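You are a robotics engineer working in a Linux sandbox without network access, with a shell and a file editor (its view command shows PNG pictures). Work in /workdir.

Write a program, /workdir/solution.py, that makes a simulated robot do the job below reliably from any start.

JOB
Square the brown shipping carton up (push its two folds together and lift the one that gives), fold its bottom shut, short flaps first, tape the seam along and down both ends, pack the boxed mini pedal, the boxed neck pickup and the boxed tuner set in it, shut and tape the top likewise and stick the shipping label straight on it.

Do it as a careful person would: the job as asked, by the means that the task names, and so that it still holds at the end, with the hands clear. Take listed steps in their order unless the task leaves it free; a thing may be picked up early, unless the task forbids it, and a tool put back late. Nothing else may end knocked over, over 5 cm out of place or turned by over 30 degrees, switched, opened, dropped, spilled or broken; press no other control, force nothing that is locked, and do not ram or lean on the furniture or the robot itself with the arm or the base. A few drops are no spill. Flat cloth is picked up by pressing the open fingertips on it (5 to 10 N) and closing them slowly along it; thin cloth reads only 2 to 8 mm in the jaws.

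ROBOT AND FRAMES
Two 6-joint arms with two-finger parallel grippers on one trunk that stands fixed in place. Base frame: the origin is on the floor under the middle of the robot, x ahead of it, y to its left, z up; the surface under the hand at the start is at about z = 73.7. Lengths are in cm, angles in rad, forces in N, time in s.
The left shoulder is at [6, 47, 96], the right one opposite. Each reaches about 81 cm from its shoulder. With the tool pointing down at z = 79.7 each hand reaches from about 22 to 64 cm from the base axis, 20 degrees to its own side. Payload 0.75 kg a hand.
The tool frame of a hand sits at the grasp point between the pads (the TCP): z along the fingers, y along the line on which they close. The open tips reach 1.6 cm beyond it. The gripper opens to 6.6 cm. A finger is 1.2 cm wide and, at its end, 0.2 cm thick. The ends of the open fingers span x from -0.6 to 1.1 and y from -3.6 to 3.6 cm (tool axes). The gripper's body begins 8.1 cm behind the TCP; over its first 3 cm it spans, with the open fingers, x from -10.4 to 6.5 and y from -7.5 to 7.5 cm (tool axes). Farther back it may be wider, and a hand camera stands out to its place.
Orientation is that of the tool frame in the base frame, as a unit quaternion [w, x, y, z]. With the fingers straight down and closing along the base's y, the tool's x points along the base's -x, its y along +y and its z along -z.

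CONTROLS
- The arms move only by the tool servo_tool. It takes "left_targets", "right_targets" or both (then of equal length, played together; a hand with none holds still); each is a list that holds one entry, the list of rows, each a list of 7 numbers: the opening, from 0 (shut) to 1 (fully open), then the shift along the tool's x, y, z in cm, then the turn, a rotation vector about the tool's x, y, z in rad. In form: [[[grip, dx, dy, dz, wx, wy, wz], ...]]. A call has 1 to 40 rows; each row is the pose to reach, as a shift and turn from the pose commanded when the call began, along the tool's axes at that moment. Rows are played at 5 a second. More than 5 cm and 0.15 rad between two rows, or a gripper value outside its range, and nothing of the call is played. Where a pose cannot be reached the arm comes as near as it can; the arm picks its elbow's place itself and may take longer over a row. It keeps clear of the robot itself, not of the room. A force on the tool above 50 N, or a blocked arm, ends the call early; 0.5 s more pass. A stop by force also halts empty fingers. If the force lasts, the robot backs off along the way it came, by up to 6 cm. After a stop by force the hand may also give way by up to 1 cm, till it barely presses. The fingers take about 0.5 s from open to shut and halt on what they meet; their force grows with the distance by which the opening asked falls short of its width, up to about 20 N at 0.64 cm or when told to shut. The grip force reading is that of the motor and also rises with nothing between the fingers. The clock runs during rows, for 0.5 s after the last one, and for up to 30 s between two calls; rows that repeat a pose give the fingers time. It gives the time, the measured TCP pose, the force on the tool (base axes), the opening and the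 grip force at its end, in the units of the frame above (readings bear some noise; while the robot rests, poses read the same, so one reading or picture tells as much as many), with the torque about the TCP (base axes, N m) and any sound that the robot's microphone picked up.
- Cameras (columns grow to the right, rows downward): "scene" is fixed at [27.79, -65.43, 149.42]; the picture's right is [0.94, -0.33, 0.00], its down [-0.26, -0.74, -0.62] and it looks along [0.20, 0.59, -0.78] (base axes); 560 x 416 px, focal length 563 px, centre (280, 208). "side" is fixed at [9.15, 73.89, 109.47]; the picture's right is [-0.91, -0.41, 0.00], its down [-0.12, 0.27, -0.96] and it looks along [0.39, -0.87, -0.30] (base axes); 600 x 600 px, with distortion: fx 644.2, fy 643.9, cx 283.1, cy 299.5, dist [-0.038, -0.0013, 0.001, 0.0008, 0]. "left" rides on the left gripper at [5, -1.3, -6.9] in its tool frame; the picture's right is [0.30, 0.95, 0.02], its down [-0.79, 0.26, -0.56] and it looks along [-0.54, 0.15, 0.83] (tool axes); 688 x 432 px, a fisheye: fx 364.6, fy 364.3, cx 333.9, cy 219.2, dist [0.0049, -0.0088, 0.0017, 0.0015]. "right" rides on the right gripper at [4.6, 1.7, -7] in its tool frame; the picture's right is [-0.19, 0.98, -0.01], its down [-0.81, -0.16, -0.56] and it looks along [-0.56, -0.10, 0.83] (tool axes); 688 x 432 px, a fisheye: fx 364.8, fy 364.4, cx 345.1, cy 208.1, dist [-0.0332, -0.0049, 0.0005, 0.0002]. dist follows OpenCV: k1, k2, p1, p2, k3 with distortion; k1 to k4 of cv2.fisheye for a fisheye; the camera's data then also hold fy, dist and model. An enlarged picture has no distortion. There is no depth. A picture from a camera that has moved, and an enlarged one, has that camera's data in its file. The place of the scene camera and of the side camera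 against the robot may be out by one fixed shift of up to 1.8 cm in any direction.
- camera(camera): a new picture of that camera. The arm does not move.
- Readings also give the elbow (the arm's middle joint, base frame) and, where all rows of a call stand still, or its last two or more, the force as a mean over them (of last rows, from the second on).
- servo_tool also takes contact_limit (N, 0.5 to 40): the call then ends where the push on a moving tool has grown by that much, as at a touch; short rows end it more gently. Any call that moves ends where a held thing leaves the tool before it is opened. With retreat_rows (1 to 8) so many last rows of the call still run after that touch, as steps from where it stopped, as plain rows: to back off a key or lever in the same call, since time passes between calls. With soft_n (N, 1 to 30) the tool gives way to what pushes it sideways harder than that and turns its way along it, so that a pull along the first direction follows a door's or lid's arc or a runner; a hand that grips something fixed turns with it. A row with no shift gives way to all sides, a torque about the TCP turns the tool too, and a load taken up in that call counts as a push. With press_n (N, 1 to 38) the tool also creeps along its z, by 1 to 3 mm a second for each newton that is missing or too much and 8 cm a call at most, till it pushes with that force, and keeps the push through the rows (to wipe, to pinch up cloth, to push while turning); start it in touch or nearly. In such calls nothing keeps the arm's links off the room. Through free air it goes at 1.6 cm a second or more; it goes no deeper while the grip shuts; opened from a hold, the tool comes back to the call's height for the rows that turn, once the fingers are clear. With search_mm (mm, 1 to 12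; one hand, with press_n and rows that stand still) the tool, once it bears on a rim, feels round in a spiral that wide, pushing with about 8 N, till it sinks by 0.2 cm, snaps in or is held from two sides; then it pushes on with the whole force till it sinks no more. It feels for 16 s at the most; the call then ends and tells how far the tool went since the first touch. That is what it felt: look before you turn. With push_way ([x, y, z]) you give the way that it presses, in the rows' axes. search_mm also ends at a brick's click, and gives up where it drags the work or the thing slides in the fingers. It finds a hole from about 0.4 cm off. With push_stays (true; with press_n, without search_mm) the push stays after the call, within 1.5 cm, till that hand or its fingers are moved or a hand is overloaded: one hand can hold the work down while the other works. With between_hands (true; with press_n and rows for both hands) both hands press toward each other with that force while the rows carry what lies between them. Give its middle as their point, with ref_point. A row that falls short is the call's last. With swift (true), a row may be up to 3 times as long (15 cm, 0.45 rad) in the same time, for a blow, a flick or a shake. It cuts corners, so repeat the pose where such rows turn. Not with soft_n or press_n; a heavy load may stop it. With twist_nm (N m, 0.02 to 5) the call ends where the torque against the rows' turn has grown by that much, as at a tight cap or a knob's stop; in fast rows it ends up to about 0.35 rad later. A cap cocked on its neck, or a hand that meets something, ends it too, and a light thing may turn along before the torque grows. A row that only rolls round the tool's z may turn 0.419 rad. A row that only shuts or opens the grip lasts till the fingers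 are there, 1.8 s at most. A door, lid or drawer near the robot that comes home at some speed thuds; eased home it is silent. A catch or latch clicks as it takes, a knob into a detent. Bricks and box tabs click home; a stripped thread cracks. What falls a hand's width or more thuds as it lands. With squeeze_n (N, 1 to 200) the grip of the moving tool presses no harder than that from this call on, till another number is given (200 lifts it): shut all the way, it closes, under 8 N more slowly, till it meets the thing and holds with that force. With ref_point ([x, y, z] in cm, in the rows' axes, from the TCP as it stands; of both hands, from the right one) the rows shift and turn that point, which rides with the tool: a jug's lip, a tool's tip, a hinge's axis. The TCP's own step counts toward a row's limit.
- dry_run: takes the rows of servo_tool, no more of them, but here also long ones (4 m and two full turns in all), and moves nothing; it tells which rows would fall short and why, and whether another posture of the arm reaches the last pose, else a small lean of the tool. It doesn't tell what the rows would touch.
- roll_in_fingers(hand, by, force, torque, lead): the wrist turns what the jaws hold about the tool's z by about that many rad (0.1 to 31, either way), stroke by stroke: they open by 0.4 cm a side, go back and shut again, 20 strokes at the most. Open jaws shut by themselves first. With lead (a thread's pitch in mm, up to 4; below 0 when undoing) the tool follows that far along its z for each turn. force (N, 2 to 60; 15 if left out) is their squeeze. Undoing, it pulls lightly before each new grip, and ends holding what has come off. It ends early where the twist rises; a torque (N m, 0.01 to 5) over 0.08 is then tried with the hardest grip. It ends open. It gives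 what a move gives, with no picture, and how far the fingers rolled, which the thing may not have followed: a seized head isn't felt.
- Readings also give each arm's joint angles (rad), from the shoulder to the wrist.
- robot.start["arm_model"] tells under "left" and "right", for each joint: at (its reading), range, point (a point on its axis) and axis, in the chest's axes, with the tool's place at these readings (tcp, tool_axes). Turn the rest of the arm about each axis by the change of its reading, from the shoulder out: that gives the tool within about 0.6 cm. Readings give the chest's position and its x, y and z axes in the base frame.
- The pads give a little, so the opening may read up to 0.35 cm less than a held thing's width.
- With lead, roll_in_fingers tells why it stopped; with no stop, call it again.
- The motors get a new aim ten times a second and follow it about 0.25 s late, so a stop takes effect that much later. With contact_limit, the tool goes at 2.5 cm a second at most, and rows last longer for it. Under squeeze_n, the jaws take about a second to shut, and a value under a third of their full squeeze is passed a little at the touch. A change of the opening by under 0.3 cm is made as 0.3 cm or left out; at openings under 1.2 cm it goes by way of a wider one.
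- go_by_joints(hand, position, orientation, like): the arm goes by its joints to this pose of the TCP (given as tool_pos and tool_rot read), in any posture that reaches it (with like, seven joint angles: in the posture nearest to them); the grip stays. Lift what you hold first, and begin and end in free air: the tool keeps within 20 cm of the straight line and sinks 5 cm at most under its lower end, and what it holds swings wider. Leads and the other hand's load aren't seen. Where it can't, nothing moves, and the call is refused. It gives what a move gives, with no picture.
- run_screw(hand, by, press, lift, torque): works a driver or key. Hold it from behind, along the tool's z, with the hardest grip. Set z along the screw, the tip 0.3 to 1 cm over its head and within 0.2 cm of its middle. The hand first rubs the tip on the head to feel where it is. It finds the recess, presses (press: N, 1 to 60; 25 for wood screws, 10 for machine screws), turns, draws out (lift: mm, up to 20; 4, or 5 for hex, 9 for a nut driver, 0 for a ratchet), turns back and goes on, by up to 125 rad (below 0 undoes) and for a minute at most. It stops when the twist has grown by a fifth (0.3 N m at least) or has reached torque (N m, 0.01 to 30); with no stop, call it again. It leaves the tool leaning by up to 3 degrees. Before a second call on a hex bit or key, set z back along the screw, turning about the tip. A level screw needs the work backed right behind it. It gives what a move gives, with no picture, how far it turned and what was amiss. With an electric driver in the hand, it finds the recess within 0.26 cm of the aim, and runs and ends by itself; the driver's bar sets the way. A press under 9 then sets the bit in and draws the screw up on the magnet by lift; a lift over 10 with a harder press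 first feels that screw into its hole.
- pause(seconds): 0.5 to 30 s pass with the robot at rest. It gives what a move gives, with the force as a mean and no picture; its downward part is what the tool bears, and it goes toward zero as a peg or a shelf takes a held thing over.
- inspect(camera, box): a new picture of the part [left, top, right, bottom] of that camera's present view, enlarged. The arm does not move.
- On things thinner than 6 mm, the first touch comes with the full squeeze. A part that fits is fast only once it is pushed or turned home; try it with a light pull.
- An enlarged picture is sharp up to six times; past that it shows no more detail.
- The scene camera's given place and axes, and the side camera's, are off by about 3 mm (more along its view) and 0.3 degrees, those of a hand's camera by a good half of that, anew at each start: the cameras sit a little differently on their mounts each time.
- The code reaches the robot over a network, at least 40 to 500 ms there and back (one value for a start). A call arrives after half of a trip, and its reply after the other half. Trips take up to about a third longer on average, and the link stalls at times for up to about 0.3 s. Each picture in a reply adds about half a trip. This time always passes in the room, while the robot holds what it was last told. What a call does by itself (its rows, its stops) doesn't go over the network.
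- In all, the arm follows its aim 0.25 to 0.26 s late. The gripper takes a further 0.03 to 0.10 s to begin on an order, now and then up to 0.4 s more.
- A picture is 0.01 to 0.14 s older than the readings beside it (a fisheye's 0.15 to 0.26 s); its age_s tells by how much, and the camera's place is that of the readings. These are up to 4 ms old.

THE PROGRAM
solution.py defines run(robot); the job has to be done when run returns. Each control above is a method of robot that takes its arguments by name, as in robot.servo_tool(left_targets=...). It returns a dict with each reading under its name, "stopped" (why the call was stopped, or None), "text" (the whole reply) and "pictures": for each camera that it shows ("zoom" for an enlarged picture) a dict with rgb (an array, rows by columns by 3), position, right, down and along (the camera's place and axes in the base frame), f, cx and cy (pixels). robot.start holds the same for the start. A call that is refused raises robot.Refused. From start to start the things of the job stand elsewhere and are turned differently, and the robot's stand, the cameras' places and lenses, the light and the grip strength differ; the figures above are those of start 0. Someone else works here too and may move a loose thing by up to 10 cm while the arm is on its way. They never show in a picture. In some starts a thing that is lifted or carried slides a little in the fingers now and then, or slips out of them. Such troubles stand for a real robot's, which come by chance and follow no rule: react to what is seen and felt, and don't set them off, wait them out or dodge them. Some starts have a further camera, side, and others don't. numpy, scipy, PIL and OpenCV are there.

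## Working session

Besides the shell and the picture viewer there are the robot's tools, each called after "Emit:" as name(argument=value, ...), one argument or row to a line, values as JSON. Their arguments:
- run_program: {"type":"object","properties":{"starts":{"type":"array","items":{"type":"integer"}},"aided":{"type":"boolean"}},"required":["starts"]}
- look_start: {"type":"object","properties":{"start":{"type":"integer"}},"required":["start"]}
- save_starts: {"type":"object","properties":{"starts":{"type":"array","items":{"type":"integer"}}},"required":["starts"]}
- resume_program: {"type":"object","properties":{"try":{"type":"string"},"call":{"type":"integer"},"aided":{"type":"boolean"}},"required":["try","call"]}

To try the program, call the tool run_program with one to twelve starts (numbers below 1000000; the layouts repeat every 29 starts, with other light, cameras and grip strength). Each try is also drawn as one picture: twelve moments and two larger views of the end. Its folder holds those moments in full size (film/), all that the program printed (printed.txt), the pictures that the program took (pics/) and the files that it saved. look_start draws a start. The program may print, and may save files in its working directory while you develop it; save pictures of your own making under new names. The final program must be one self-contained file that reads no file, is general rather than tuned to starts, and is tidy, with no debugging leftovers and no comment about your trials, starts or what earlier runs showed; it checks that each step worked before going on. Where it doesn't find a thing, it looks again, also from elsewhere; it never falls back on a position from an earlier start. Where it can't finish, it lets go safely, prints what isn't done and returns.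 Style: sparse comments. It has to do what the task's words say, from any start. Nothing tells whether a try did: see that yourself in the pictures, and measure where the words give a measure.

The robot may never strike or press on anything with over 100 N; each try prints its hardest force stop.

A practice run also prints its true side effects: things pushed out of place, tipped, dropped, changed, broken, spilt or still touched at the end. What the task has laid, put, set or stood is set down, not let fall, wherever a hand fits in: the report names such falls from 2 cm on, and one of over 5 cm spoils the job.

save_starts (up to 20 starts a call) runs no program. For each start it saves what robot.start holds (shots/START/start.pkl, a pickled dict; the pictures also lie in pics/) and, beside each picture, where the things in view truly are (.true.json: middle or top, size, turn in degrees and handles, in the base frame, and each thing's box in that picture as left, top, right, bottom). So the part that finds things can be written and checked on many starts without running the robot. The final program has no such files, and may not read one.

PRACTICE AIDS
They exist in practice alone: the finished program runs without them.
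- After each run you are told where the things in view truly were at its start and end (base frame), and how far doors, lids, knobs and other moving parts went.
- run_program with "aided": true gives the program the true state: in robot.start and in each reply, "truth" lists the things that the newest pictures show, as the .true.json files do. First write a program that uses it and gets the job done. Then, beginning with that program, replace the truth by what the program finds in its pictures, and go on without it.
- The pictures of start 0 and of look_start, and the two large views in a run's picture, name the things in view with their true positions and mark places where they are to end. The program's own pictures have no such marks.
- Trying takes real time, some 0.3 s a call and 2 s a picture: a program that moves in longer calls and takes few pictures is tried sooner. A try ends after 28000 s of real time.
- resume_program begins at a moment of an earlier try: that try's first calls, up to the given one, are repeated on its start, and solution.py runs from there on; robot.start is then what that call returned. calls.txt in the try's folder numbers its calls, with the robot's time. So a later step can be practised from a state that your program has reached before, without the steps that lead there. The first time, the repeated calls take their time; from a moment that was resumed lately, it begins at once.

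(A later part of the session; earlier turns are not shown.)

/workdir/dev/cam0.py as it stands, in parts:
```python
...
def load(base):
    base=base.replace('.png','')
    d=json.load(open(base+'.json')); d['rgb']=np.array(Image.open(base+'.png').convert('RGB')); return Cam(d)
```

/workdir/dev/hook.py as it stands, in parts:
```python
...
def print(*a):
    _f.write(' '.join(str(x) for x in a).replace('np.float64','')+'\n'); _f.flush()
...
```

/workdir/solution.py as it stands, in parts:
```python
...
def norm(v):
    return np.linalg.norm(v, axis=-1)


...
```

Emit:
run_program(
  starts=[20,21,22,23,24,25,26,27,28,105],
)

```text
start 20: the program ran to its end; ended at 1130 s after 551 calls; force stops 0; side effects: none; picture: runs/150_start20/film.png
truly, at the start (base frame, cm): brown shipping carton middle [41.3, 1.3, 73.8], turned -89.0 degrees; boxed mini pedal middle [39.5, 20.9, 75.7], turned -177.0 degrees; brown shipping carton inside top [36.9, 1.3, 82.5], turned -89.0 degrees; boxed neck pickup middle [32.1, 27.8, 75.4], turned 1.0 degrees; boxed tuner set middle [48.0, 31.3, 75.5], turned 86.0 degrees; shipping label middle [58.1, 25.9, 81.2], turned -89.0 degrees; brown shipping carton front bottom flap middle [32.0, 1.2, 73.8], turned to 0.0 degrees (shut 90.0, open 0.0); brown shipping carton left bottom flap middle [32.3, 4.7, 74.5], turned to 0.0 degrees (shut 90.0, open 0.0); power plug middle [39.5, 40.2, 74.2], turned -130.0 degrees; brown shipping carton left wall middle [41.3, 4.8, 74.5], turned to 2.0 degrees (shut 90.0, open 0.0); brown shipping carton back bottom flap middle [32.1, -15.8, 74.8], turned to 0.0 degrees (shut 90.0, open 0.0); power lead middle [31.3, 48.0, 73.9]; brown shipping carton right bottom flap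 middle [32.5, -19.3, 74.1], turned to -0.0 degrees (shut 90.0, open 0.0); brown shipping carton back wall middle [41.5, -15.7, 74.8], turned to 178.0 degrees (shut 90.0, open 0.0); power plug middle [42.1, 51.5, 74.2], turned -82.0 degrees; brown shipping carton left top flap middle [50.3, 4.9, 74.5], turned to 0.0 degrees (shut 90.0, open 0.0)
truly, at the end (base frame, cm): brown shipping carton middle [38.1, -13.9, 78.9], turned 156.0 degrees; boxed mini pedal middle [42.7, -3.2, 76.1], turned 66.0 degrees; brown shipping carton inside top [41.7, -6.0, 74.4], turned 156.0 degrees; boxed neck pickup middle [38.6, -11.1, 76.2], turned -24.0 degrees; boxed tuner set middle [42.4, -4.0, 80.1], turned -114.0 degrees; shipping label middle [42.9, -2.4, 84.1], turned -113.0 degrees; brown shipping carton front top flap middle [39.9, -10.0, 83.9], turned to 90.2 degrees (shut 90.0, open 0.0); power plug middle [39.5, 40.2, 74.2], turned -130.0 degrees; red tape gun middle [45.1, -40.2, 76.5], turned 13.0 degrees; power lead middle [31.3, 48.0, 73.9]; brown shipping carton left top flap middle [48.5, -9.3, 83.6], turned to 90.0 degrees (shut 90.0, open 0.0); power plug middle [42.1, 51.5, 74.2], turned -82.0 degrees; brown shipping carton right top flap middle [34.3, -2.5, 83.6], turned to 90.0 degrees (shut 90.0, open 0.0); patch plug middle [39.1, 54.6, 74.3], turned -134.0 degrees; brown shipping carton back top flap middle [42.9, -1.8, 83.9], turned to 90.3 degrees (shut 90.0, open 0.0); brown shipping carton front bottom flap middle [39.9, -10.0, 73.8], turned to 90.0 degrees (shut 90.0, open 0.0)
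truly, parts that move: brown shipping carton front bottom flap turns from 90 (shut) to 0 (open) degrees: 0 at the start, -0.8 to 90.3 on the way, 90 at the end; brown shipping carton left bottom flap turns from 90 (shut) to 0 (open) degrees: 0 at the start, 0 to 150.6 on the way, 89.7 at the end; brown shipping carton left wall turns from 90 (shut) to 0 (open) degrees: 2 at the start, 2 to 135 on the way, 87.8 at the end; brown shipping carton back bottom flap turns from 90 (shut) to 0 (open) degrees: 0 at the start, 0 to 90.3 on the way, 90 at the end; brown shipping carton right bottom flap turns from 90 (shut) to 0 (open) degrees: -0 at the start, -0 to 148.7 on the way, 89.7 at the end; brown shipping carton back wall turns from 90 (shut) to 0 (open) degrees: 178 at the start, 45 to 178 on the way, 92.2 at the end; brown shipping carton left top flap turns from 90 (shut) to 0 (open) degrees: 0 at the start, 0 to 147.7 on the way, 90 at the end; brown shipping carton right wall turns from 90 (shut) to 0 (open) degrees: 2 at the start, 2 to 135 on the way, 87.8 at the end

start 21: the program ran to its end; ended at 1359 s after 582 calls; force stops 0; side effects: none; picture: runs/150_start21/film.png
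truly, at the start (base frame, cm): brown shipping carton middle [37.7, -5.9, 74.9], turned -62.0 degrees; boxed mini pedal middle [43.2, 23.8, 76.8], turned 71.0 degrees; brown shipping carton inside top [33.8, -8.1, 83.5], turned -62.0 degrees; boxed neck pickup middle [31.6, 15.5, 76.5], turned -90.0 degrees; boxed tuner set middle [50.5, 16.7, 76.6], turned 99.0 degrees; shipping label middle [68.0, 15.0, 82.2], turned -52.0 degrees; brown shipping carton left bottom flap middle [28.2, -7.1, 75.5], turned to 0.0 degrees (shut 90.0, open 0.0); brown shipping carton front bottom flap middle [29.5, -10.4, 74.9], turned to 0.0 degrees (shut 90.0, open 0.0); brown shipping carton left wall middle [36.1, -2.9, 75.5], turned to 2.0 degrees (shut 90.0, open 0.0); brown shipping carton back bottom flap middle [37.5, -25.4, 75.8], turned to 0.0 degrees (shut 90.0, open 0.0); brown shipping carton back wall middle [45.8, -20.9, 75.8], turned to 178.0 degrees (shut 90.0, open 0.0); brown shipping carton left top flap middle [44.0, 1.4, 75.5], turned to 0.0 degrees (shut 90.0, open 0.0); brown shipping carton front top flap middle [46.0, -1.5, 74.9], turned to 0.0 degrees (shut 90.0, open 0.0); brown shipping carton right bottom flap middle [39.5, -28.3, 75.2], turned to -0.0 degrees (shut 90.0, open 0.0); brown shipping carton right wall middle [47.4, -24.0, 75.2], turned to 2.0 degrees (shut 90.0, open 0.0); brown shipping carton back top flap middle [54.0, -16.5, 75.8], turned to 0.0 degrees (shut 90.0, open 0.0)
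truly, at the end (base frame, cm): brown shipping carton middle [38.4, -14.7, 79.9], turned 153.0 degrees; boxed mini pedal middle [43.3, -4.2, 77.1], turned 63.0 degrees; brown shipping carton inside top [42.3, -7.0, 75.5], turned 153.0 degrees; boxed neck pickup middle [39.4, -12.1, 77.2], turned -27.0 degrees; boxed tuner set middle [43.1, -4.9, 81.1], turned -117.0 degrees; shipping label middle [44.1, -3.4, 85.2], turned -119.0 degrees; power lead middle [35.1, 42.7, 74.9]; brown shipping carton front top flap middle [40.3, -10.9, 85.0], turned to 90.2 degrees (shut 90.0, open 0.0); patch lead middle [38.0, 49.2, 75.0]; patch plug middle [48.4, 44.8, 75.3], turned -97.0 degrees; brown shipping carton left top flap middle [49.0, -10.6, 84.6], turned to 90.1 degrees (shut 90.0, open 0.0); brown shipping carton right top flap middle [35.2, -3.1, 84.6], turned to 90.2 degrees (shut 90.0, open 0.0); red tape gun middle [51.5, -48.0, 77.6], turned 23.0 degrees; brown shipping carton back top flap middle [43.8, -2.8, 85.0], turned to 90.3 degrees (shut 90.0, open 0.0); brown shipping carton front bottom flap middle [40.3, -10.9, 74.9], turned to 90.0 degrees (shut 90.0, open 0.0); brown shipping carton left wall middle [52.9, -12.4, 79.9], turned to 87.8 degrees (shut 90.0, open 0.0)
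truly, parts that move: brown shipping carton left bottom flap turns from 90 (shut) to 0 (open) degrees: 0 at the start, 0 to 149.8 on the way, 89.7 at the end; brown shipping carton front bottom flap turns from 90 (shut) to 0 (open) degrees: 0 at the start, -1 to 90.3 on the way, 90 at the end; brown shipping carton left wall turns from 90 (shut) to 0 (open) degrees: 2 at the start, 2 to 135 on the way, 87.8 at the end; brown shipping carton back bottom flap turns from 90 (shut) to 0 (open) degrees: 0 at the start, 0 to 90.3 on the way, 90 at the end; brown shipping carton back wall turns from 90 (shut) to 0 (open) degrees: 178 at the start, 45 to 178 on the way, 92.2 at the end; brown shipping carton left top flap turns from 90 (shut) to 0 (open) degrees: 0 at the start, 0 to 149.4 on the way, 90.1 at the end; brown shipping carton front top flap turns from 90 (shut) to 0 (open) degrees: 0 at the start, -2.2 to 90.3 on the way, 90.2 at the end; brown shipping carton right bottom flap turns from 90 (shut) to 0 (open) degrees: -0 at the start, -0 to 148.5 on the way, 89.7 at the end

start 22: the program ran to its end; ended at 1144 s after 549 calls; force stops 0; side effects: none; picture: runs/150_start22/film.png
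truly, at the start (base frame, cm): brown shipping carton middle [42.7, -5.2, 73.7], turned -94.0 degrees; boxed mini pedal middle [42.2, 27.2, 75.6], turned -96.0 degrees; brown shipping carton inside top [38.2, -4.9, 82.3], turned -94.0 degrees; boxed neck pickup middle [34.2, 19.3, 75.3], turned -85.0 degrees; boxed tuner set middle [50.8, 23.9, 75.4], turned -73.0 degrees; shipping label middle [62.9, 23.7, 81.0], turned -79.0 degrees; brown shipping carton front bottom flap middle [33.3, -4.6, 73.7], turned to 0.0 degrees (shut 90.0, open 0.0); brown shipping carton left bottom flap middle [33.9, -1.1, 74.4], turned to 0.0 degrees (shut 90.0, open 0.0); brown shipping carton back bottom flap middle [32.2, -21.5, 74.6], turned to 0.0 degrees (shut 90.0, open 0.0); brown shipping carton left wall middle [42.9, -1.7, 74.4], turned to 2.0 degrees (shut 90.0, open 0.0); brown shipping carton back wall middle [41.6, -22.1, 74.6], turned to 178.0 degrees (shut 90.0, open 0.0); brown shipping carton left top flap middle [51.9, -2.2, 74.4], turned to 0.0 degrees (shut 90.0, open 0.0); power lead middle [33.2, 40.2, 73.8]; brown shipping carton front top flap middle [52.0, -5.8, 73.7], turned to 0.0 degrees (shut 90.0, open 0.0); power plug middle [42.7, 39.9, 74.0], turned -69.0 degrees; brown shipping carton back top flap middle [50.9, -22.7, 74.6], turned to 0.0 degrees (shut 90.0, open 0.0)
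truly, at the end (base frame, cm): brown shipping carton middle [38.0, -14.7, 78.7], turned 155.0 degrees; boxed mini pedal middle [42.6, -4.0, 75.9], turned -115.0 degrees; brown shipping carton inside top [41.7, -6.8, 74.3], turned 155.0 degrees; boxed neck pickup middle [38.9, -12.1, 76.0], turned -25.0 degrees; boxed tuner set middle [42.5, -4.8, 79.9], turned 65.0 degrees; shipping label middle [43.2, -3.0, 84.0], turned -114.0 degrees; power lead middle [33.2, 40.2, 73.8]; brown shipping carton front top flap middle [39.8, -10.8, 83.8], turned to 90.2 degrees (shut 90.0, open 0.0); power plug middle [42.7, 39.9, 74.0], turned -69.0 degrees; red tape gun middle [47.3, -44.0, 76.4], turned 45.0 degrees; power plug middle [43.5, 44.8, 74.0], turned -74.0 degrees; brown shipping carton left top flap middle [48.5, -10.1, 83.4], turned to 90.1 degrees (shut 90.0, open 0.0); brown shipping carton right top flap middle [34.3, -3.3, 83.4], turned to 90.0 degrees (shut 90.0, open 0.0); patch lead middle [41.2, 56.6, 73.9]; brown shipping carton back top flap middle [42.9, -2.6, 83.8], turned to 90.3 degrees (shut 90.0, open 0.0); brown shipping carton front bottom flap middle [39.8, -10.8, 73.7], turned to 90.0 degrees (shut 90.0, open 0.0)
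truly, parts that move: brown shipping carton front bottom flap turns from 90 (shut) to 0 (open) degrees: 0 at the start, -0.1 to 90.3 on the way, 90 at the end; brown shipping carton left bottom flap turns from 90 (shut) to 0 (open) degrees: 0 at the start, 0 to 149.4 on the way, 89.7 at the end; brown shipping carton back bottom flap turns from 90 (shut) to 0 (open) degrees: 0 at the start, 0 to 90.3 on the way, 90 at the end; brown shipping carton left wall turns from 90 (shut) to 0 (open) degrees: 2 at the start, 2 to 135 on the way, 87.8 at the end; brown shipping carton back wall turns from 90 (shut) to 0 (open) degrees: 178 at the start, 45 to 178 on the way, 92.2 at the end; brown shipping carton left top flap turns from 90 (shut) to 0 (open) degrees: 0 at the start, 0 to 151.2 on the way, 90.1 at the end; brown shipping carton front top flap turns from 90 (shut) to 0 (open) degrees: 0 at the start, -1 to 90.3 on the way, 90.2 at the end; brown shipping carton back top flap turns from 90 (shut) to 0 (open) degrees: 0 at the start, -1.1 to 90.3 on the way, 90.3 at the end

start 23: the program ran to its end; ended at 1299 s after 559 calls; force stops 0; side effects: none; picture: runs/150_start23/film.png
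truly, at the start (base frame, cm): brown shipping carton middle [48.8, -3.8, 73.4], turned -91.0 degrees; boxed mini pedal middle [30.3, 21.8, 75.3], turned -94.0 degrees; brown shipping carton inside top [44.3, -3.8, 82.0], turned -91.0 degrees; boxed neck pickup middle [43.1, 27.1, 75.0], turned -97.0 degrees; boxed tuner set middle [50.3, 22.3, 75.1], turned -104.0 degrees; shipping label middle [62.2, 30.6, 80.7], turned -97.0 degrees; brown shipping carton left bottom flap middle [39.8, -0.2, 74.1], turned to 0.0 degrees (shut 90.0, open 0.0); brown shipping carton front bottom flap middle [39.4, -3.7, 73.4], turned to 0.0 degrees (shut 90.0, open 0.0); brown shipping carton left wall middle [48.8, -0.3, 74.1], turned to 2.0 degrees (shut 90.0, open 0.0); brown shipping carton back bottom flap middle [39.2, -20.7, 74.4], turned to 0.0 degrees (shut 90.0, open 0.0); brown shipping carton right bottom flap middle [39.5, -24.2, 73.7], turned to -0.0 degrees (shut 90.0, open 0.0); brown shipping carton back wall middle [48.6, -20.8, 74.4], turned to 178.0 degrees (shut 90.0, open 0.0); power plug middle [43.2, 36.7, 73.8], turned -135.0 degrees; brown shipping carton left top flap middle [57.8, -0.4, 74.1], turned to 0.0 degrees (shut 90.0, open 0.0); brown shipping carton right wall middle [48.5, -24.4, 73.7], turned to 2.0 degrees (shut 90.0, open 0.0); brown shipping carton front top flap middle [58.2, -4.0, 73.4], turned to 0.0 degrees (shut 90.0, open 0.0)
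truly, at the end (base frame, cm): brown shipping carton middle [38.5, -13.7, 78.4], turned 156.0 degrees; boxed mini pedal middle [42.9, -3.0, 75.6], turned -113.0 degrees; brown shipping carton inside top [42.0, -5.8, 74.0], turned 156.0 degrees; boxed neck pickup middle [39.3, -11.0, 75.7], turned 156.0 degrees; boxed tuner set middle [42.8, -3.7, 79.6], turned 66.0 degrees; shipping label middle [43.3, -2.1, 83.7], turned -114.0 degrees; power plug middle [43.2, 36.7, 73.8], turned -135.0 degrees; brown shipping carton front top flap middle [40.3, -9.8, 83.5], turned to 90.2 degrees (shut 90.0, open 0.0); power lead middle [38.0, 45.6, 73.5]; patch lead middle [38.8, 53.3, 73.6]; brown shipping carton left top flap middle [48.9, -9.0, 83.1], turned to 90.0 degrees (shut 90.0, open 0.0); patch plug middle [48.2, 48.4, 73.9], turned -101.0 degrees; brown shipping carton right top flap middle [34.6, -2.3, 83.1], turned to 90.0 degrees (shut 90.0, open 0.0); power plug middle [50.2, 45.4, 73.8], turned -97.0 degrees; brown shipping carton back top flap middle [43.2, -1.5, 83.5], turned to 90.3 degrees (shut 90.0, open 0.0); brown shipping carton front bottom flap middle [40.3, -9.8, 73.4], turned to 90.0 degrees (shut 90.0, open 0.0)
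truly, parts that move: brown shipping carton left bottom flap turns from 90 (shut) to 0 (open) degrees: 0 at the start, 0 to 148.8 on the way, 89.7 at the end; brown shipping carton front bottom flap turns from 90 (shut) to 0 (open) degrees: 0 at the start, -1 to 90.3 on the way, 90 at the end; brown shipping carton left wall turns from 90 (shut) to 0 (open) degrees: 2 at the start, 2 to 135 on the way, 87.8 at the end; brown shipping carton back bottom flap turns from 90 (shut) to 0 (open) degrees: 0 at the start, 0 to 90.3 on the way, 90 at the end; brown shipping carton right bottom flap turns from 90 (shut) to 0 (open) degrees: -0 at the start, -0 to 149.4 on the way, 89.7 at the end; brown shipping carton back wall turns from 90 (shut) to 0 (open) degrees: 178 at the start, 45 to 178 on the way, 92.2 at the end; brown shipping carton left top flap turns from 90 (shut) to 0 (open) degrees: 0 at the start, 0 to 149.9 on the way, 90 at the end; brown shipping carton right wall turns from 90 (shut) to 0 (open) degrees: 2 at the start, 2 to 135 on the way, 87.8 at the end

start 24: the program ran to its end; ended at 1357 s after 691 calls; force stops 0; side effects: none; picture: runs/150_start24/film.png
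truly, at the start (base frame, cm): brown shipping carton middle [39.0, -17.4, 73.4], turned -83.0 degrees; boxed mini pedal middle [34.2, 12.3, 75.3], turned 104.0 degrees; brown shipping carton inside top [34.6, -18.0, 82.0], turned -83.0 degrees; boxed neck pickup middle [36.3, -0.4, 75.0], turned 0.0 degrees; boxed tuner set middle [43.8, 14.0, 75.1], turned -92.0 degrees; shipping label middle [58.1, 8.6, 80.7], turned -82.0 degrees; brown shipping carton left wall middle [38.6, -14.0, 74.1], turned to 2.0 degrees (shut 90.0, open 0.0); brown shipping carton left bottom flap middle [29.6, -15.1, 74.1], turned to 0.0 degrees (shut 90.0, open 0.0); brown shipping carton front bottom flap middle [29.7, -18.6, 73.4], turned to 0.0 degrees (shut 90.0, open 0.0); brown shipping carton back wall middle [41.2, -34.3, 74.4], turned to 178.0 degrees (shut 90.0, open 0.0); brown shipping carton back bottom flap middle [31.9, -35.5, 74.4], turned to 0.0 degrees (shut 90.0, open 0.0); brown shipping carton left top flap middle [47.5, -12.8, 74.1], turned to 0.0 degrees (shut 90.0, open 0.0); brown shipping carton front top flap middle [48.3, -16.2, 73.4], turned to 0.0 degrees (shut 90.0, open 0.0); brown shipping carton right wall middle [41.6, -37.8, 73.7], turned to 2.0 degrees (shut 90.0, open 0.0); brown shipping carton right bottom flap middle [32.7, -38.9, 73.7], turned to -0.0 degrees (shut 90.0, open 0.0); brown shipping carton back top flap middle [50.5, -33.1, 74.4], turned to 0.0 degrees (shut 90.0, open 0.0)
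truly, at the end (base frame, cm): brown shipping carton middle [38.8, -13.9, 78.4], turned 158.0 degrees; boxed mini pedal middle [42.9, -2.9, 75.6], turned -112.0 degrees; boxed neck pickup middle [39.5, -11.2, 75.7], turned -22.0 degrees; boxed tuner set middle [42.4, -3.5, 79.6], turned -112.0 degrees; shipping label middle [44.3, -1.3, 83.8], turned -111.0 degrees; power lead middle [35.8, 30.6, 73.5]; patch lead middle [39.2, 39.7, 73.6]; brown shipping carton front top flap middle [40.4, -9.9, 83.5], turned to 90.2 degrees (shut 90.0, open 0.0); power plug middle [44.3, 25.9, 73.8], turned -92.0 degrees; patch plug middle [48.2, 34.4, 73.9], turned -102.0 degrees; power plug middle [46.0, 28.4, 73.8], turned -124.0 degrees; patch plug middle [49.9, 40.9, 73.9], turned -99.0 degrees; brown shipping carton left top flap middle [49.0, -8.9, 83.1], turned to 90.0 degrees (shut 90.0, open 0.0); brown shipping carton right top flap middle [34.6, -2.7, 83.1], turned to 90.0 degrees (shut 90.0, open 0.0); brown shipping carton back top flap middle [43.2, -1.6, 83.5], turned to 90.3 degrees (shut 90.0, open 0.0); brown shipping carton front bottom flap middle [40.4, -9.9, 73.4], turned to 90.0 degrees (shut 90.0, open 0.0)
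truly, parts that move: brown shipping carton left wall turns from 90 (shut) to 0 (open) degrees: 2 at the start, 2 to 135 on the way, 87.8 at the end; brown shipping carton left bottom flap turns from 90 (shut) to 0 (open) degrees: 0 at the start, 0 to 149.1 on the way, 89.7 at the end; brown shipping carton front bottom flap turns from 90 (shut) to 0 (open) degrees: 0 at the start, -1.1 to 90.3 on the way, 90 at the end; brown shipping carton back wall turns from 90 (shut) to 0 (open) degrees: 178 at the start, 45 to 178 on the way, 92.2 at the end; brown shipping carton back bottom flap turns from 90 (shut) to 0 (open) degrees: 0 at the start, 0 to 90.3 on the way, 90 at the end; brown shipping carton left top flap turns from 90 (shut) to 0 (open) degrees: 0 at the start, 0 to 148.5 on the way, 90 at the end; brown shipping carton front top flap turns from 90 (shut) to 0 (open) degrees: 0 at the start, -2.5 to 90.3 on the way, 90.2 at the end; brown shipping carton right wall turns from 90 (shut) to 0 (open) degrees: 2 at the start, 2 to 135 on the way, 87.8 at the end

start 25: the program ran to its end; ended at 1160 s after 541 calls; force stops 0; side effects: none; picture: runs/150_start25/film.png
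truly, at the start (base frame, cm): brown shipping carton middle [43.5, -10.8, 73.6], turned -103.0 degrees; boxed mini pedal middle [45.9, 11.1, 75.5], turned 127.0 degrees; brown shipping carton inside top [39.1, -9.8, 82.3], turned -103.0 degrees; boxed neck pickup middle [31.1, 23.2, 75.2], turned -75.0 degrees; boxed tuner set middle [53.2, 17.6, 75.3], turned 89.0 degrees; shipping label middle [65.2, 11.3, 81.0], turned -75.0 degrees; brown shipping carton left bottom flap middle [35.5, -5.3, 74.3], turned to 0.0 degrees (shut 90.0, open 0.0); brown shipping carton front bottom flap middle [34.3, -8.7, 73.6], turned to 0.0 degrees (shut 90.0, open 0.0); brown shipping carton left wall middle [44.2, -7.3, 74.3], turned to 2.0 degrees (shut 90.0, open 0.0); power lead middle [38.5, 31.5, 73.9]; brown shipping carton back bottom flap middle [30.5, -25.2, 74.6], turned to 0.0 degrees (shut 90.0, open 0.0); brown shipping carton back wall middle [39.7, -27.3, 74.6], turned to 178.0 degrees (shut 90.0, open 0.0); power plug middle [51.7, 31.2, 74.0], turned -82.0 degrees; brown shipping carton right bottom flap middle [30.1, -28.7, 73.9], turned to -0.0 degrees (shut 90.0, open 0.0); brown shipping carton left top flap middle [53.0, -9.3, 74.3], turned to 0.0 degrees (shut 90.0, open 0.0); brown shipping carton front top flap middle [52.6, -12.8, 73.6], turned to 0.0 degrees (shut 90.0, open 0.0)
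truly, at the end (base frame, cm): brown shipping carton middle [38.5, -15.3, 78.7], turned 154.0 degrees; boxed mini pedal middle [43.3, -4.6, 75.9], turned -116.0 degrees; brown shipping carton inside top [42.3, -7.5, 74.2], turned 154.0 degrees; boxed neck pickup middle [39.4, -12.7, 75.9], turned -26.0 degrees; boxed tuner set middle [43.1, -5.3, 79.9], turned -116.0 degrees; shipping label middle [44.0, -3.6, 83.9], turned -117.0 degrees; power lead middle [38.6, 31.3, 73.9]; brown shipping carton front top flap middle [40.3, -11.4, 83.7], turned to 90.2 degrees (shut 90.0, open 0.0); patch lead middle [39.6, 40.6, 73.8]; power plug middle [43.9, 38.2, 74.1], turned -82.0 degrees; patch plug middle [42.6, 49.2, 74.1], turned -40.0 degrees; brown shipping carton left top flap middle [49.0, -10.9, 83.4], turned to 90.0 degrees (shut 90.0, open 0.0); brown shipping carton right top flap middle [35.0, -3.8, 83.4], turned to 90.0 degrees (shut 90.0, open 0.0); power plug middle [51.7, 31.2, 74.0], turned -82.0 degrees; patch plug middle [49.9, 46.2, 74.1], turned -72.0 degrees; brown shipping carton back top flap middle [43.6, -3.3, 83.7], turned to 90.3 degrees (shut 90.0, open 0.0)
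truly, parts that move: brown shipping carton left bottom flap turns from 90 (shut) to 0 (open) degrees: 0 at the start, 0 to 150.7 on the way, 89.7 at the end; brown shipping carton front bottom flap turns from 90 (shut) to 0 (open) degrees: 0 at the start, -0.9 to 90.3 on the way, 90 at the end; brown shipping carton left wall turns from 90 (shut) to 0 (open) degrees: 2 at the start, 2 to 135 on the way, 87.8 at the end; brown shipping carton back bottom flap turns from 90 (shut) to 0 (open) degrees: 0 at the start, 0 to 90.3 on the way, 90 at the end; brown shipping carton back wall turns from 90 (shut) to 0 (open) degrees: 178 at the start, 45 to 178 on the way, 92.2 at the end; brown shipping carton right bottom flap turns from 90 (shut) to 0 (open) degrees: -0 at the start, -0 to 147.9 on the way, 89.7 at the end; brown shipping carton left top flap turns from 90 (shut) to 0 (open) degrees: 0 at the start, 0 to 148.8 on the way, 90 at the end; brown shipping carton front top flap turns from 90 (shut) to 0 (open) degrees: 0 at the start, -2.2 to 90.3 on the way, 90.2 at the end

start 26: the program ran to its end; ended at 1431 s after 632 calls; force stops 0; side effects: none; picture: runs/150_start26/film.png
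truly, at the start (base frame, cm): brown shipping carton middle [39.1, -9.0, 73.5], turned -87.0 degrees; boxed mini pedal middle [42.6, 12.1, 75.5], turned -96.0 degrees; brown shipping carton inside top [34.7, -9.2, 82.2], turned -87.0 degrees; boxed neck pickup middle [34.0, 16.2, 75.2], turned -118.0 degrees; boxed tuner set middle [50.4, 10.2, 75.3], turned 78.0 degrees; shipping label middle [62.4, 4.9, 80.9], turned -122.0 degrees; brown shipping carton left bottom flap middle [29.9, -6.0, 74.2], turned to 0.0 degrees (shut 90.0, open 0.0); brown shipping carton left wall middle [38.9, -5.5, 74.2], turned to 2.0 degrees (shut 90.0, open 0.0); brown shipping carton front bottom flap middle [29.8, -9.5, 73.5], turned to 0.0 degrees (shut 90.0, open 0.0); brown shipping carton left top flap middle [47.9, -5.0, 74.2], turned to 0.0 degrees (shut 90.0, open 0.0); brown shipping carton front top flap middle [48.5, -8.5, 73.5], turned to 0.0 degrees (shut 90.0, open 0.0); brown shipping carton back bottom flap middle [30.7, -26.5, 74.5], turned to 0.0 degrees (shut 90.0, open 0.0); brown shipping carton back wall middle [40.1, -26.0, 74.5], turned to 178.0 degrees (shut 90.0, open 0.0); brown shipping carton back top flap middle [49.5, -25.4, 74.5], turned to 0.0 degrees (shut 90.0, open 0.0); label feeder middle [64.6, 3.5, 77.1], turned -122.0 degrees; power lead middle [43.8, 29.0, 73.8]
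truly, at the end (base frame, cm): brown shipping carton middle [38.3, -14.2, 78.6], turned 155.0 degrees; boxed mini pedal middle [43.3, -3.6, 75.8], turned 65.0 degrees; brown shipping carton inside top [42.0, -6.4, 74.1], turned 155.0 degrees; boxed neck pickup middle [39.3, -11.6, 75.9], turned -25.0 degrees; boxed tuner set middle [42.9, -3.8, 79.8], turned -115.0 degrees; shipping label middle [43.5, -2.5, 83.9], turned -114.0 degrees; brown shipping carton front top flap middle [40.1, -10.3, 83.6], turned to 90.2 degrees (shut 90.0, open 0.0); power lead middle [43.8, 29.0, 73.8]; patch lead middle [43.7, 39.8, 73.7]; power plug middle [49.9, 35.8, 73.9], turned -61.0 degrees; red tape gun middle [40.3, -53.3, 76.3], turned -26.0 degrees; brown shipping carton left top flap middle [48.8, -9.7, 83.3], turned to 90.0 degrees (shut 90.0, open 0.0); brown shipping carton right top flap middle [34.6, -2.8, 83.3], turned to 90.0 degrees (shut 90.0, open 0.0); patch plug middle [50.0, 48.0, 74.0], turned -59.0 degrees; power plug middle [53.8, 31.8, 73.9], turned -76.0 degrees; patch plug middle [54.1, 42.3, 74.0], turned -58.0 degrees
truly, parts that move: brown shipping carton left bottom flap turns from 90 (shut) to 0 (open) degrees: 0 at the start, 0 to 149.6 on the way, 89.7 at the end; brown shipping carton left wall turns from 90 (shut) to 0 (open) degrees: 2 at the start, 2 to 135 on the way, 87.7 at the end; brown shipping carton front bottom flap turns from 90 (shut) to 0 (open) degrees: 0 at the start, -0.9 to 90.3 on the way, 90 at the end; brown shipping carton left top flap turns from 90 (shut) to 0 (open) degrees: 0 at the start, 0 to 148.9 on the way, 90 at the end; brown shipping carton front top flap turns from 90 (shut) to 0 (open) degrees: 0 at the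 start, -1.2 to 90.3 on the way, 90.2 at the end; brown shipping carton back bottom flap turns from 90 (shut) to 0 (open) degrees: 0 at the start, 0 to 90.3 on the way, 90 at the end; brown shipping carton back wall turns from 90 (shut) to 0 (open) degrees: 178 at the start, 45 to 178 on the way, 92.3 at the end; brown shipping carton back top flap turns from 90 (shut) to 0 (open) degrees: 0 at the start, -0.5 to 90.2 on the way, 90.2 at the end

start 27: the program ran to its end; ended at 1146 s after 583 calls; force stops 0; side effects: none; picture: runs/150_start27/film.png
truly, at the start (base frame, cm): brown shipping carton middle [39.5, -8.0, 74.6], turned -58.0 degrees; boxed mini pedal middle [30.6, 12.9, 76.5], turned -87.0 degrees; brown shipping carton inside top [35.7, -10.4, 83.2], turned -58.0 degrees; boxed neck pickup middle [40.2, 17.8, 76.2], turned -88.0 degrees; boxed tuner set middle [48.9, 20.7, 76.3], turned -84.0 degrees; shipping label middle [62.1, 12.0, 81.9], turned -62.0 degrees; power plug middle [45.7, 28.8, 74.9], turned -111.0 degrees; power lead middle [36.7, 34.7, 74.6]; brown shipping carton left bottom flap middle [30.0, -9.8, 75.2], turned to 0.0 degrees (shut 90.0, open 0.0); brown shipping carton front bottom flap middle [31.5, -13.0, 74.6], turned to 0.0 degrees (shut 90.0, open 0.0); brown shipping carton left wall middle [37.6, -5.1, 75.2], turned to 2.0 degrees (shut 90.0, open 0.0); power plug middle [47.5, 36.7, 74.9], turned -95.0 degrees; brown shipping carton left top flap middle [45.3, -0.3, 75.2], turned to 0.0 degrees (shut 90.0, open 0.0); patch lead middle [36.7, 42.6, 74.7]; patch plug middle [48.1, 42.6, 75.1], turned -77.0 degrees; brown shipping carton front top flap middle [47.5, -3.1, 74.6], turned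 to 0.0 degrees (shut 90.0, open 0.0)
truly, at the end (base frame, cm): brown shipping carton middle [38.3, -14.5, 79.6], turned 156.0 degrees; boxed mini pedal middle [42.8, -3.7, 76.8], turned 66.0 degrees; brown shipping carton inside top [41.8, -6.6, 75.2], turned 156.0 degrees; boxed neck pickup middle [39.2, -11.9, 76.9], turned -24.0 degrees; boxed tuner set middle [42.5, -3.9, 80.8], turned 65.0 degrees; shipping label middle [43.1, -2.8, 84.9], turned -114.0 degrees; power lead middle [36.7, 34.7, 74.6]; patch lead middle [36.7, 42.6, 74.7]; brown shipping carton front top flap middle [40.0, -10.6, 84.7], turned to 90.2 degrees (shut 90.0, open 0.0); power plug middle [45.7, 28.8, 74.9], turned -111.0 degrees; power plug middle [47.5, 36.7, 74.9], turned -95.0 degrees; patch plug middle [48.1, 42.6, 75.1], turned -77.0 degrees; brown shipping carton left top flap middle [48.6, -9.8, 84.3], turned to 90.0 degrees (shut 90.0, open 0.0); patch plug middle [43.1, 51.3, 75.1], turned -54.0 degrees; brown shipping carton right top flap middle [34.4, -3.1, 84.3], turned to 90.0 degrees (shut 90.0, open 0.0); brown shipping carton back top flap middle [43.0, -2.4, 84.7], turned to 90.3 degrees (shut 90.0, open 0.0)
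truly, parts that move: brown shipping carton left bottom flap turns from 90 (shut) to 0 (open) degrees: 0 at the start, 0 to 150.5 on the way, 89.7 at the end; brown shipping carton front bottom flap turns from 90 (shut) to 0 (open) degrees: 0 at the start, -0.9 to 90.3 on the way, 90 at the end; brown shipping carton left wall turns from 90 (shut) to 0 (open) degrees: 2 at the start, 2 to 135 on the way, 87.8 at the end; brown shipping carton left top flap turns from 90 (shut) to 0 (open) degrees: 0 at the start, 0 to 149.6 on the way, 90 at the end; brown shipping carton front top flap turns from 90 (shut) to 0 (open) degrees: 0 at the start, -3.5 to 90.3 on the way, 90.2 at the end; brown shipping carton back bottom flap turns from 90 (shut) to 0 (open) degrees: 0 at the start, 0 to 90.3 on the way, 90 at the end; brown shipping carton back wall turns from 90 (shut) to 0 (open) degrees: 178 at the start, 45 to 178 on the way, 92.2 at the end; brown shipping carton right bottom flap turns from 90 (shut) to 0 (open) degrees: -0 at the start, -0 to 148.5 on the way, 89.7 at the end

start 28: the program ran to its end; ended at 1172 s after 580 calls; force stops 0; side effects: none; picture: runs/150_start28/film.png
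truly, at the start (base frame, cm): brown shipping carton middle [33.7, -13.3, 73.3], turned -66.0 degrees; boxed mini pedal middle [29.4, 8.2, 75.2], turned 94.0 degrees; brown shipping carton inside top [29.6, -15.1, 82.0], turned -66.0 degrees; boxed neck pickup middle [44.0, 12.4, 74.9], turned -10.0 degrees; boxed tuner set middle [53.2, 26.2, 75.0], turned 16.0 degrees; shipping label middle [59.6, 12.5, 80.6], turned -106.0 degrees; power plug middle [39.5, 54.8, 73.7], turned -90.0 degrees; pedal board middle [55.0, 70.8, 76.9], turned -90.0 degrees; brown shipping carton back wall middle [40.5, -28.9, 74.3], turned to 178.0 degrees (shut 90.0, open 0.0); brown shipping carton back bottom flap middle [31.9, -32.6, 74.3], turned to 0.0 degrees (shut 90.0, open 0.0); brown shipping carton left wall middle [32.3, -10.1, 74.0], turned to 2.0 degrees (shut 90.0, open 0.0); brown shipping carton back top flap middle [49.1, -25.1, 74.3], turned to 0.0 degrees (shut 90.0, open 0.0); brown shipping carton front bottom flap middle [25.1, -17.0, 73.3], turned to 0.0 degrees (shut 90.0, open 0.0); brown shipping carton left bottom flap middle [24.1, -13.7, 74.0], turned to 0.0 degrees (shut 90.0, open 0.0); brown shipping carton front top flap middle [42.3, -9.5, 73.3], turned to 0.0 degrees (shut 90.0, open 0.0); patch plug middle [38.3, 48.4, 73.8], turned -90.0 degrees
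truly, at the end (base frame, cm): brown shipping carton middle [38.4, -14.3, 78.4], turned 156.0 degrees; boxed mini pedal middle [42.8, -3.5, 75.6], turned 66.0 degrees; brown shipping carton inside top [41.9, -6.4, 73.9], turned 156.0 degrees; boxed neck pickup middle [39.3, -11.7, 75.6], turned 156.0 degrees; boxed tuner set middle [42.7, -4.2, 79.6], turned 66.0 degrees; shipping label middle [43.3, -2.4, 83.7], turned -114.0 degrees; power lead middle [33.4, 31.2, 73.4]; power plug middle [37.5, 40.3, 73.7], turned -37.0 degrees; patch plug middle [38.3, 43.2, 73.8], turned -90.0 degrees; brown shipping carton front top flap middle [40.2, -10.3, 83.4], turned to 90.2 degrees (shut 90.0, open 0.0); patch lead middle [28.3, 45.8, 73.5]; patch plug middle [38.3, 48.4, 73.8], turned -90.0 degrees; power plug middle [45.8, 32.0, 73.7], turned -89.0 degrees; red tape gun middle [44.0, -54.3, 76.0], turned 73.0 degrees; brown shipping carton left top flap middle [48.8, -9.5, 83.0], turned to 90.0 degrees (shut 90.0, open 0.0); brown shipping carton right top flap middle [34.5, -2.9, 83.0], turned to 90.0 degrees (shut 90.0, open 0.0)
truly, parts that move: brown shipping carton back wall turns from 90 (shut) to 0 (open) degrees: 178 at the start, 45 to 178 on the way, 92.2 at the end; brown shipping carton back bottom flap turns from 90 (shut) to 0 (open) degrees: 0 at the start, 0 to 90.3 on the way, 90 at the end; brown shipping carton left wall turns from 90 (shut) to 0 (open) degrees: 2 at the start, 2 to 135 on the way, 87.8 at the end; brown shipping carton back top flap turns from 90 (shut) to 0 (open) degrees: 0 at the start, -1.1 to 90.3 on the way, 90.3 at the end; brown shipping carton front bottom flap turns from 90 (shut) to 0 (open) degrees: 0 at the start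, -0.6 to 90.3 on the way, 90 at the end; brown shipping carton left bottom flap turns from 90 (shut) to 0 (open) degrees: 0 at the start, 0 to 150.3 on the way, 89.7 at the end; brown shipping carton front top flap turns from 90 (shut) to 0 (open) degrees: 0 at the start, -0.9 to 90.3 on the way, 90.2 at the end; brown shipping carton left top flap turns from 90 (shut) to 0 (open) degrees: 0 at the start, 0 to 150.1 on the way, 90 at the end

start 105: the program ran to its end; ended at 1287 s after 608 calls; force stops 0; side effects: none; picture: runs/150_start105/film.png
truly, at the start (base frame, cm): brown shipping carton middle [42.1, -1.2, 74.1], turned -104.0 degrees; boxed mini pedal middle [55.9, 17.9, 76.0], turned -85.0 degrees; brown shipping carton inside top [37.8, -0.1, 82.7], turned -104.0 degrees; boxed neck pickup middle [44.3, 24.9, 75.7], turned -98.0 degrees; boxed tuner set middle [35.5, 24.6, 75.8], turned -99.0 degrees; shipping label middle [67.7, 20.9, 81.4], turned -128.0 degrees; brown shipping carton back bottom flap middle [28.8, -15.4, 75.1], turned to 0.0 degrees (shut 90.0, open 0.0); brown shipping carton back wall middle [37.9, -17.7, 75.1], turned to 178.0 degrees (shut 90.0, open 0.0); brown shipping carton front bottom flap middle [33.0, 1.1, 74.1], turned to 0.0 degrees (shut 90.0, open 0.0); brown shipping carton left bottom flap middle [34.3, 4.4, 74.8], turned to 0.0 degrees (shut 90.0, open 0.0); brown shipping carton right bottom flap middle [28.3, -18.9, 74.4], turned to -0.0 degrees (shut 90.0, open 0.0); brown shipping carton left wall middle [43.0, 2.2, 74.8], turned to 2.0 degrees (shut 90.0, open 0.0); brown shipping carton right wall middle [37.0, -21.1, 74.4], turned to 2.0 degrees (shut 90.0, open 0.0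); brown shipping carton back top flap middle [47.0, -20.0, 75.1], turned to 0.0 degrees (shut 90.0, open 0.0); brown shipping carton front top flap middle [51.2, -3.5, 74.1], turned to 0.0 degrees (shut 90.0, open 0.0); brown shipping carton left top flap middle [51.7, 0.0, 74.8], turned to 0.0 degrees (shut 90.0, open 0.0)
truly, at the end (base frame, cm): brown shipping carton middle [37.9, -14.0, 79.1], turned 156.0 degrees; boxed mini pedal middle [42.4, -3.2, 76.3], turned 66.0 degrees; brown shipping carton inside top [41.5, -6.1, 74.7], turned 156.0 degrees; boxed neck pickup middle [38.7, -11.3, 76.4], turned -24.0 degrees; boxed tuner set middle [42.2, -4.0, 80.3], turned 65.0 degrees; shipping label middle [42.9, -2.3, 84.4], turned -113.0 degrees; brown shipping carton front top flap middle [39.7, -10.1, 84.2], turned to 90.2 degrees (shut 90.0, open 0.0); red tape gun middle [48.5, -41.9, 76.8], turned 74.0 degrees; power lead middle [42.4, 44.3, 74.2]; brown shipping carton left top flap middle [48.3, -9.3, 83.8], turned to 90.0 degrees (shut 90.0, open 0.0); brown shipping carton right top flap middle [34.0, -2.6, 83.8], turned to 90.0 degrees (shut 90.0, open 0.0); patch lead middle [43.7, 51.1, 74.4]; power plug middle [50.8, 45.4, 74.5], turned -114.0 degrees; brown shipping carton back top flap middle [42.7, -1.9, 84.2], turned to 90.3 degrees (shut 90.0, open 0.0); brown shipping carton front bottom flap middle [39.7, -10.1, 74.1], turned to 90.0 degrees (shut 90.0, open 0.0); power plug middle [53.8, 42.7, 74.5], turned -83.0 degrees
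truly, parts that move: brown shipping carton back bottom flap turns from 90 (shut) to 0 (open) degrees: 0 at the start, 0 to 90.3 on the way, 90 at the end; brown shipping carton back wall turns from 90 (shut) to 0 (open) degrees: 178 at the start, 45 to 178 on the way, 92.2 at the end; brown shipping carton front bottom flap turns from 90 (shut) to 0 (open) degrees: 0 at the start, -0.2 to 90.3 on the way, 90 at the end; brown shipping carton left bottom flap turns from 90 (shut) to 0 (open) degrees: 0 at the start, 0 to 149.9 on the way, 89.7 at the end; brown shipping carton right bottom flap turns from 90 (shut) to 0 (open) degrees: -0 at the start, -0 to 147.4 on the way, 89.7 at the end; brown shipping carton left wall turns from 90 (shut) to 0 (open) degrees: 2 at the start, 2 to 135 on the way, 87.8 at the end; brown shipping carton right wall turns from 90 (shut) to 0 (open) degrees: 2 at the start, 2 to 135 on the way, 87.8 at the end; brown shipping carton back top flap turns from 90 (shut) to 0 (open) degrees: 0 at the start, -0.3 to 90.3 on the way, 90.3 at the end
```

```bash
cd /workdir && for d in runs/150_*; do echo "# $d"; cat $d/printed.txt; done; ls runs/150_start20 runs/150_start20/film; ls runs/150_start20/pics | tail -12
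```

```text
# runs/150_start105
# runs/150_start20
# runs/150_start21
# runs/150_start22
# runs/150_start23
# runs/150_start24
# runs/150_start25
# runs/150_start26
# runs/150_start27
# runs/150_start28
runs/150_start20:
calls.txt
film
film.png
pics
printed.txt
solution.py

runs/150_start20/film:
00_0s.png
01_61s.png
02_91s.png
03_135s.png
04_184s.png
05_268s.png
06_339s.png
07_479s.png
08_606s.png
09_841s.png
10_986s.png
11_1130s.png
581_right.json
581_right.png
583_right.json
583_right.png
596_left.json
596_left.png
597_right.json
597_right.png
599_left.json
599_left.png
600_right.json
600_right.png
```

```bash
cd /workdir && cp solution.py old/solution_150.py && cat > dev/verify.py <<'EOF'
import sys,glob,json,numpy as np,cv2
def crop(f,d,P,r):
    R=np.array([d['right'],d['down'],d['along']]).T; v=(np.array(P)-d['position'])@R; a=np.arctan2(np.hypot(*v[:2]),v[2])
    c=v[:2]/np.hypot(*v[:2])*a*d['f']+(d['cx'],d['cy']); s=r/np.linalg.norm(v)*d['f']
    im=cv2.getRectSubPix(cv2.imread(f[:-4]+'png'),(int(2.6*s),int(2*s)),tuple(c)); im=cv2.resize(im,(195,150),interpolation=cv2.INTER_AREA)[::-1,::-1]
    return np.uint8(np.clip(im*(115/im.mean()),0,255))
rows=[]
for run in sorted(glob.glob('runs/%s_*'%sys.argv[1]),key=lambda r:int(r.split('start')[1])):
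    F=sorted(glob.glob(run+'/pics/*t.json'),key=lambda f:int(f.split('/')[-1].split('_')[0])); D=[json.load(open(f)) for f in F]
    E=[k for k,d in enumerate(D[:-1]) if 'right' in F[k] and 'left' in F[k+1] and d['position'][0]>52 and np.linalg.norm(np.array(d['position'][:2])-(58,-30))<7 and D[k+1]['position'][0]<27]
    B=[k for k in E if D[k]['position'][2]>101.5]; U=[k for k in E if k not in B]
    print(run,len(B),len(U))
    ims=[]
    for K,z in ((B,93),(U,84.5)):
        if K: k=K[-1]; ims+=[crop(F[k-3],D[k-3],(41.5,-6,z),13),crop(F[k],D[k],(52.8,-11,z-3),7),crop(F[k+1],D[k+1],(30.2,-1,z-3),7)]
        else: ims+=[np.zeros((150,195,3),np.uint8)]*3
    ims+=[crop(F[-4],D[-4],(41.5,-6,84),13)]
    row=np.hstack(ims).copy(); cv2.putText(row,run.split('start')[1],(3,18),0,.7,(255,255,0),2); rows.append(row)
cv2.imwrite('m.png',np.vstack(rows))
EOF
python3 dev/verify.py 150
```

```text
runs/150_start20 1 1
runs/150_start21 1 1
runs/150_start22 1 1
runs/150_start23 1 1
runs/150_start24 1 1
runs/150_start25 1 1
runs/150_start26 1 1
runs/150_start27 1 1
runs/150_start28 1 1
runs/150_start105 1 1
```

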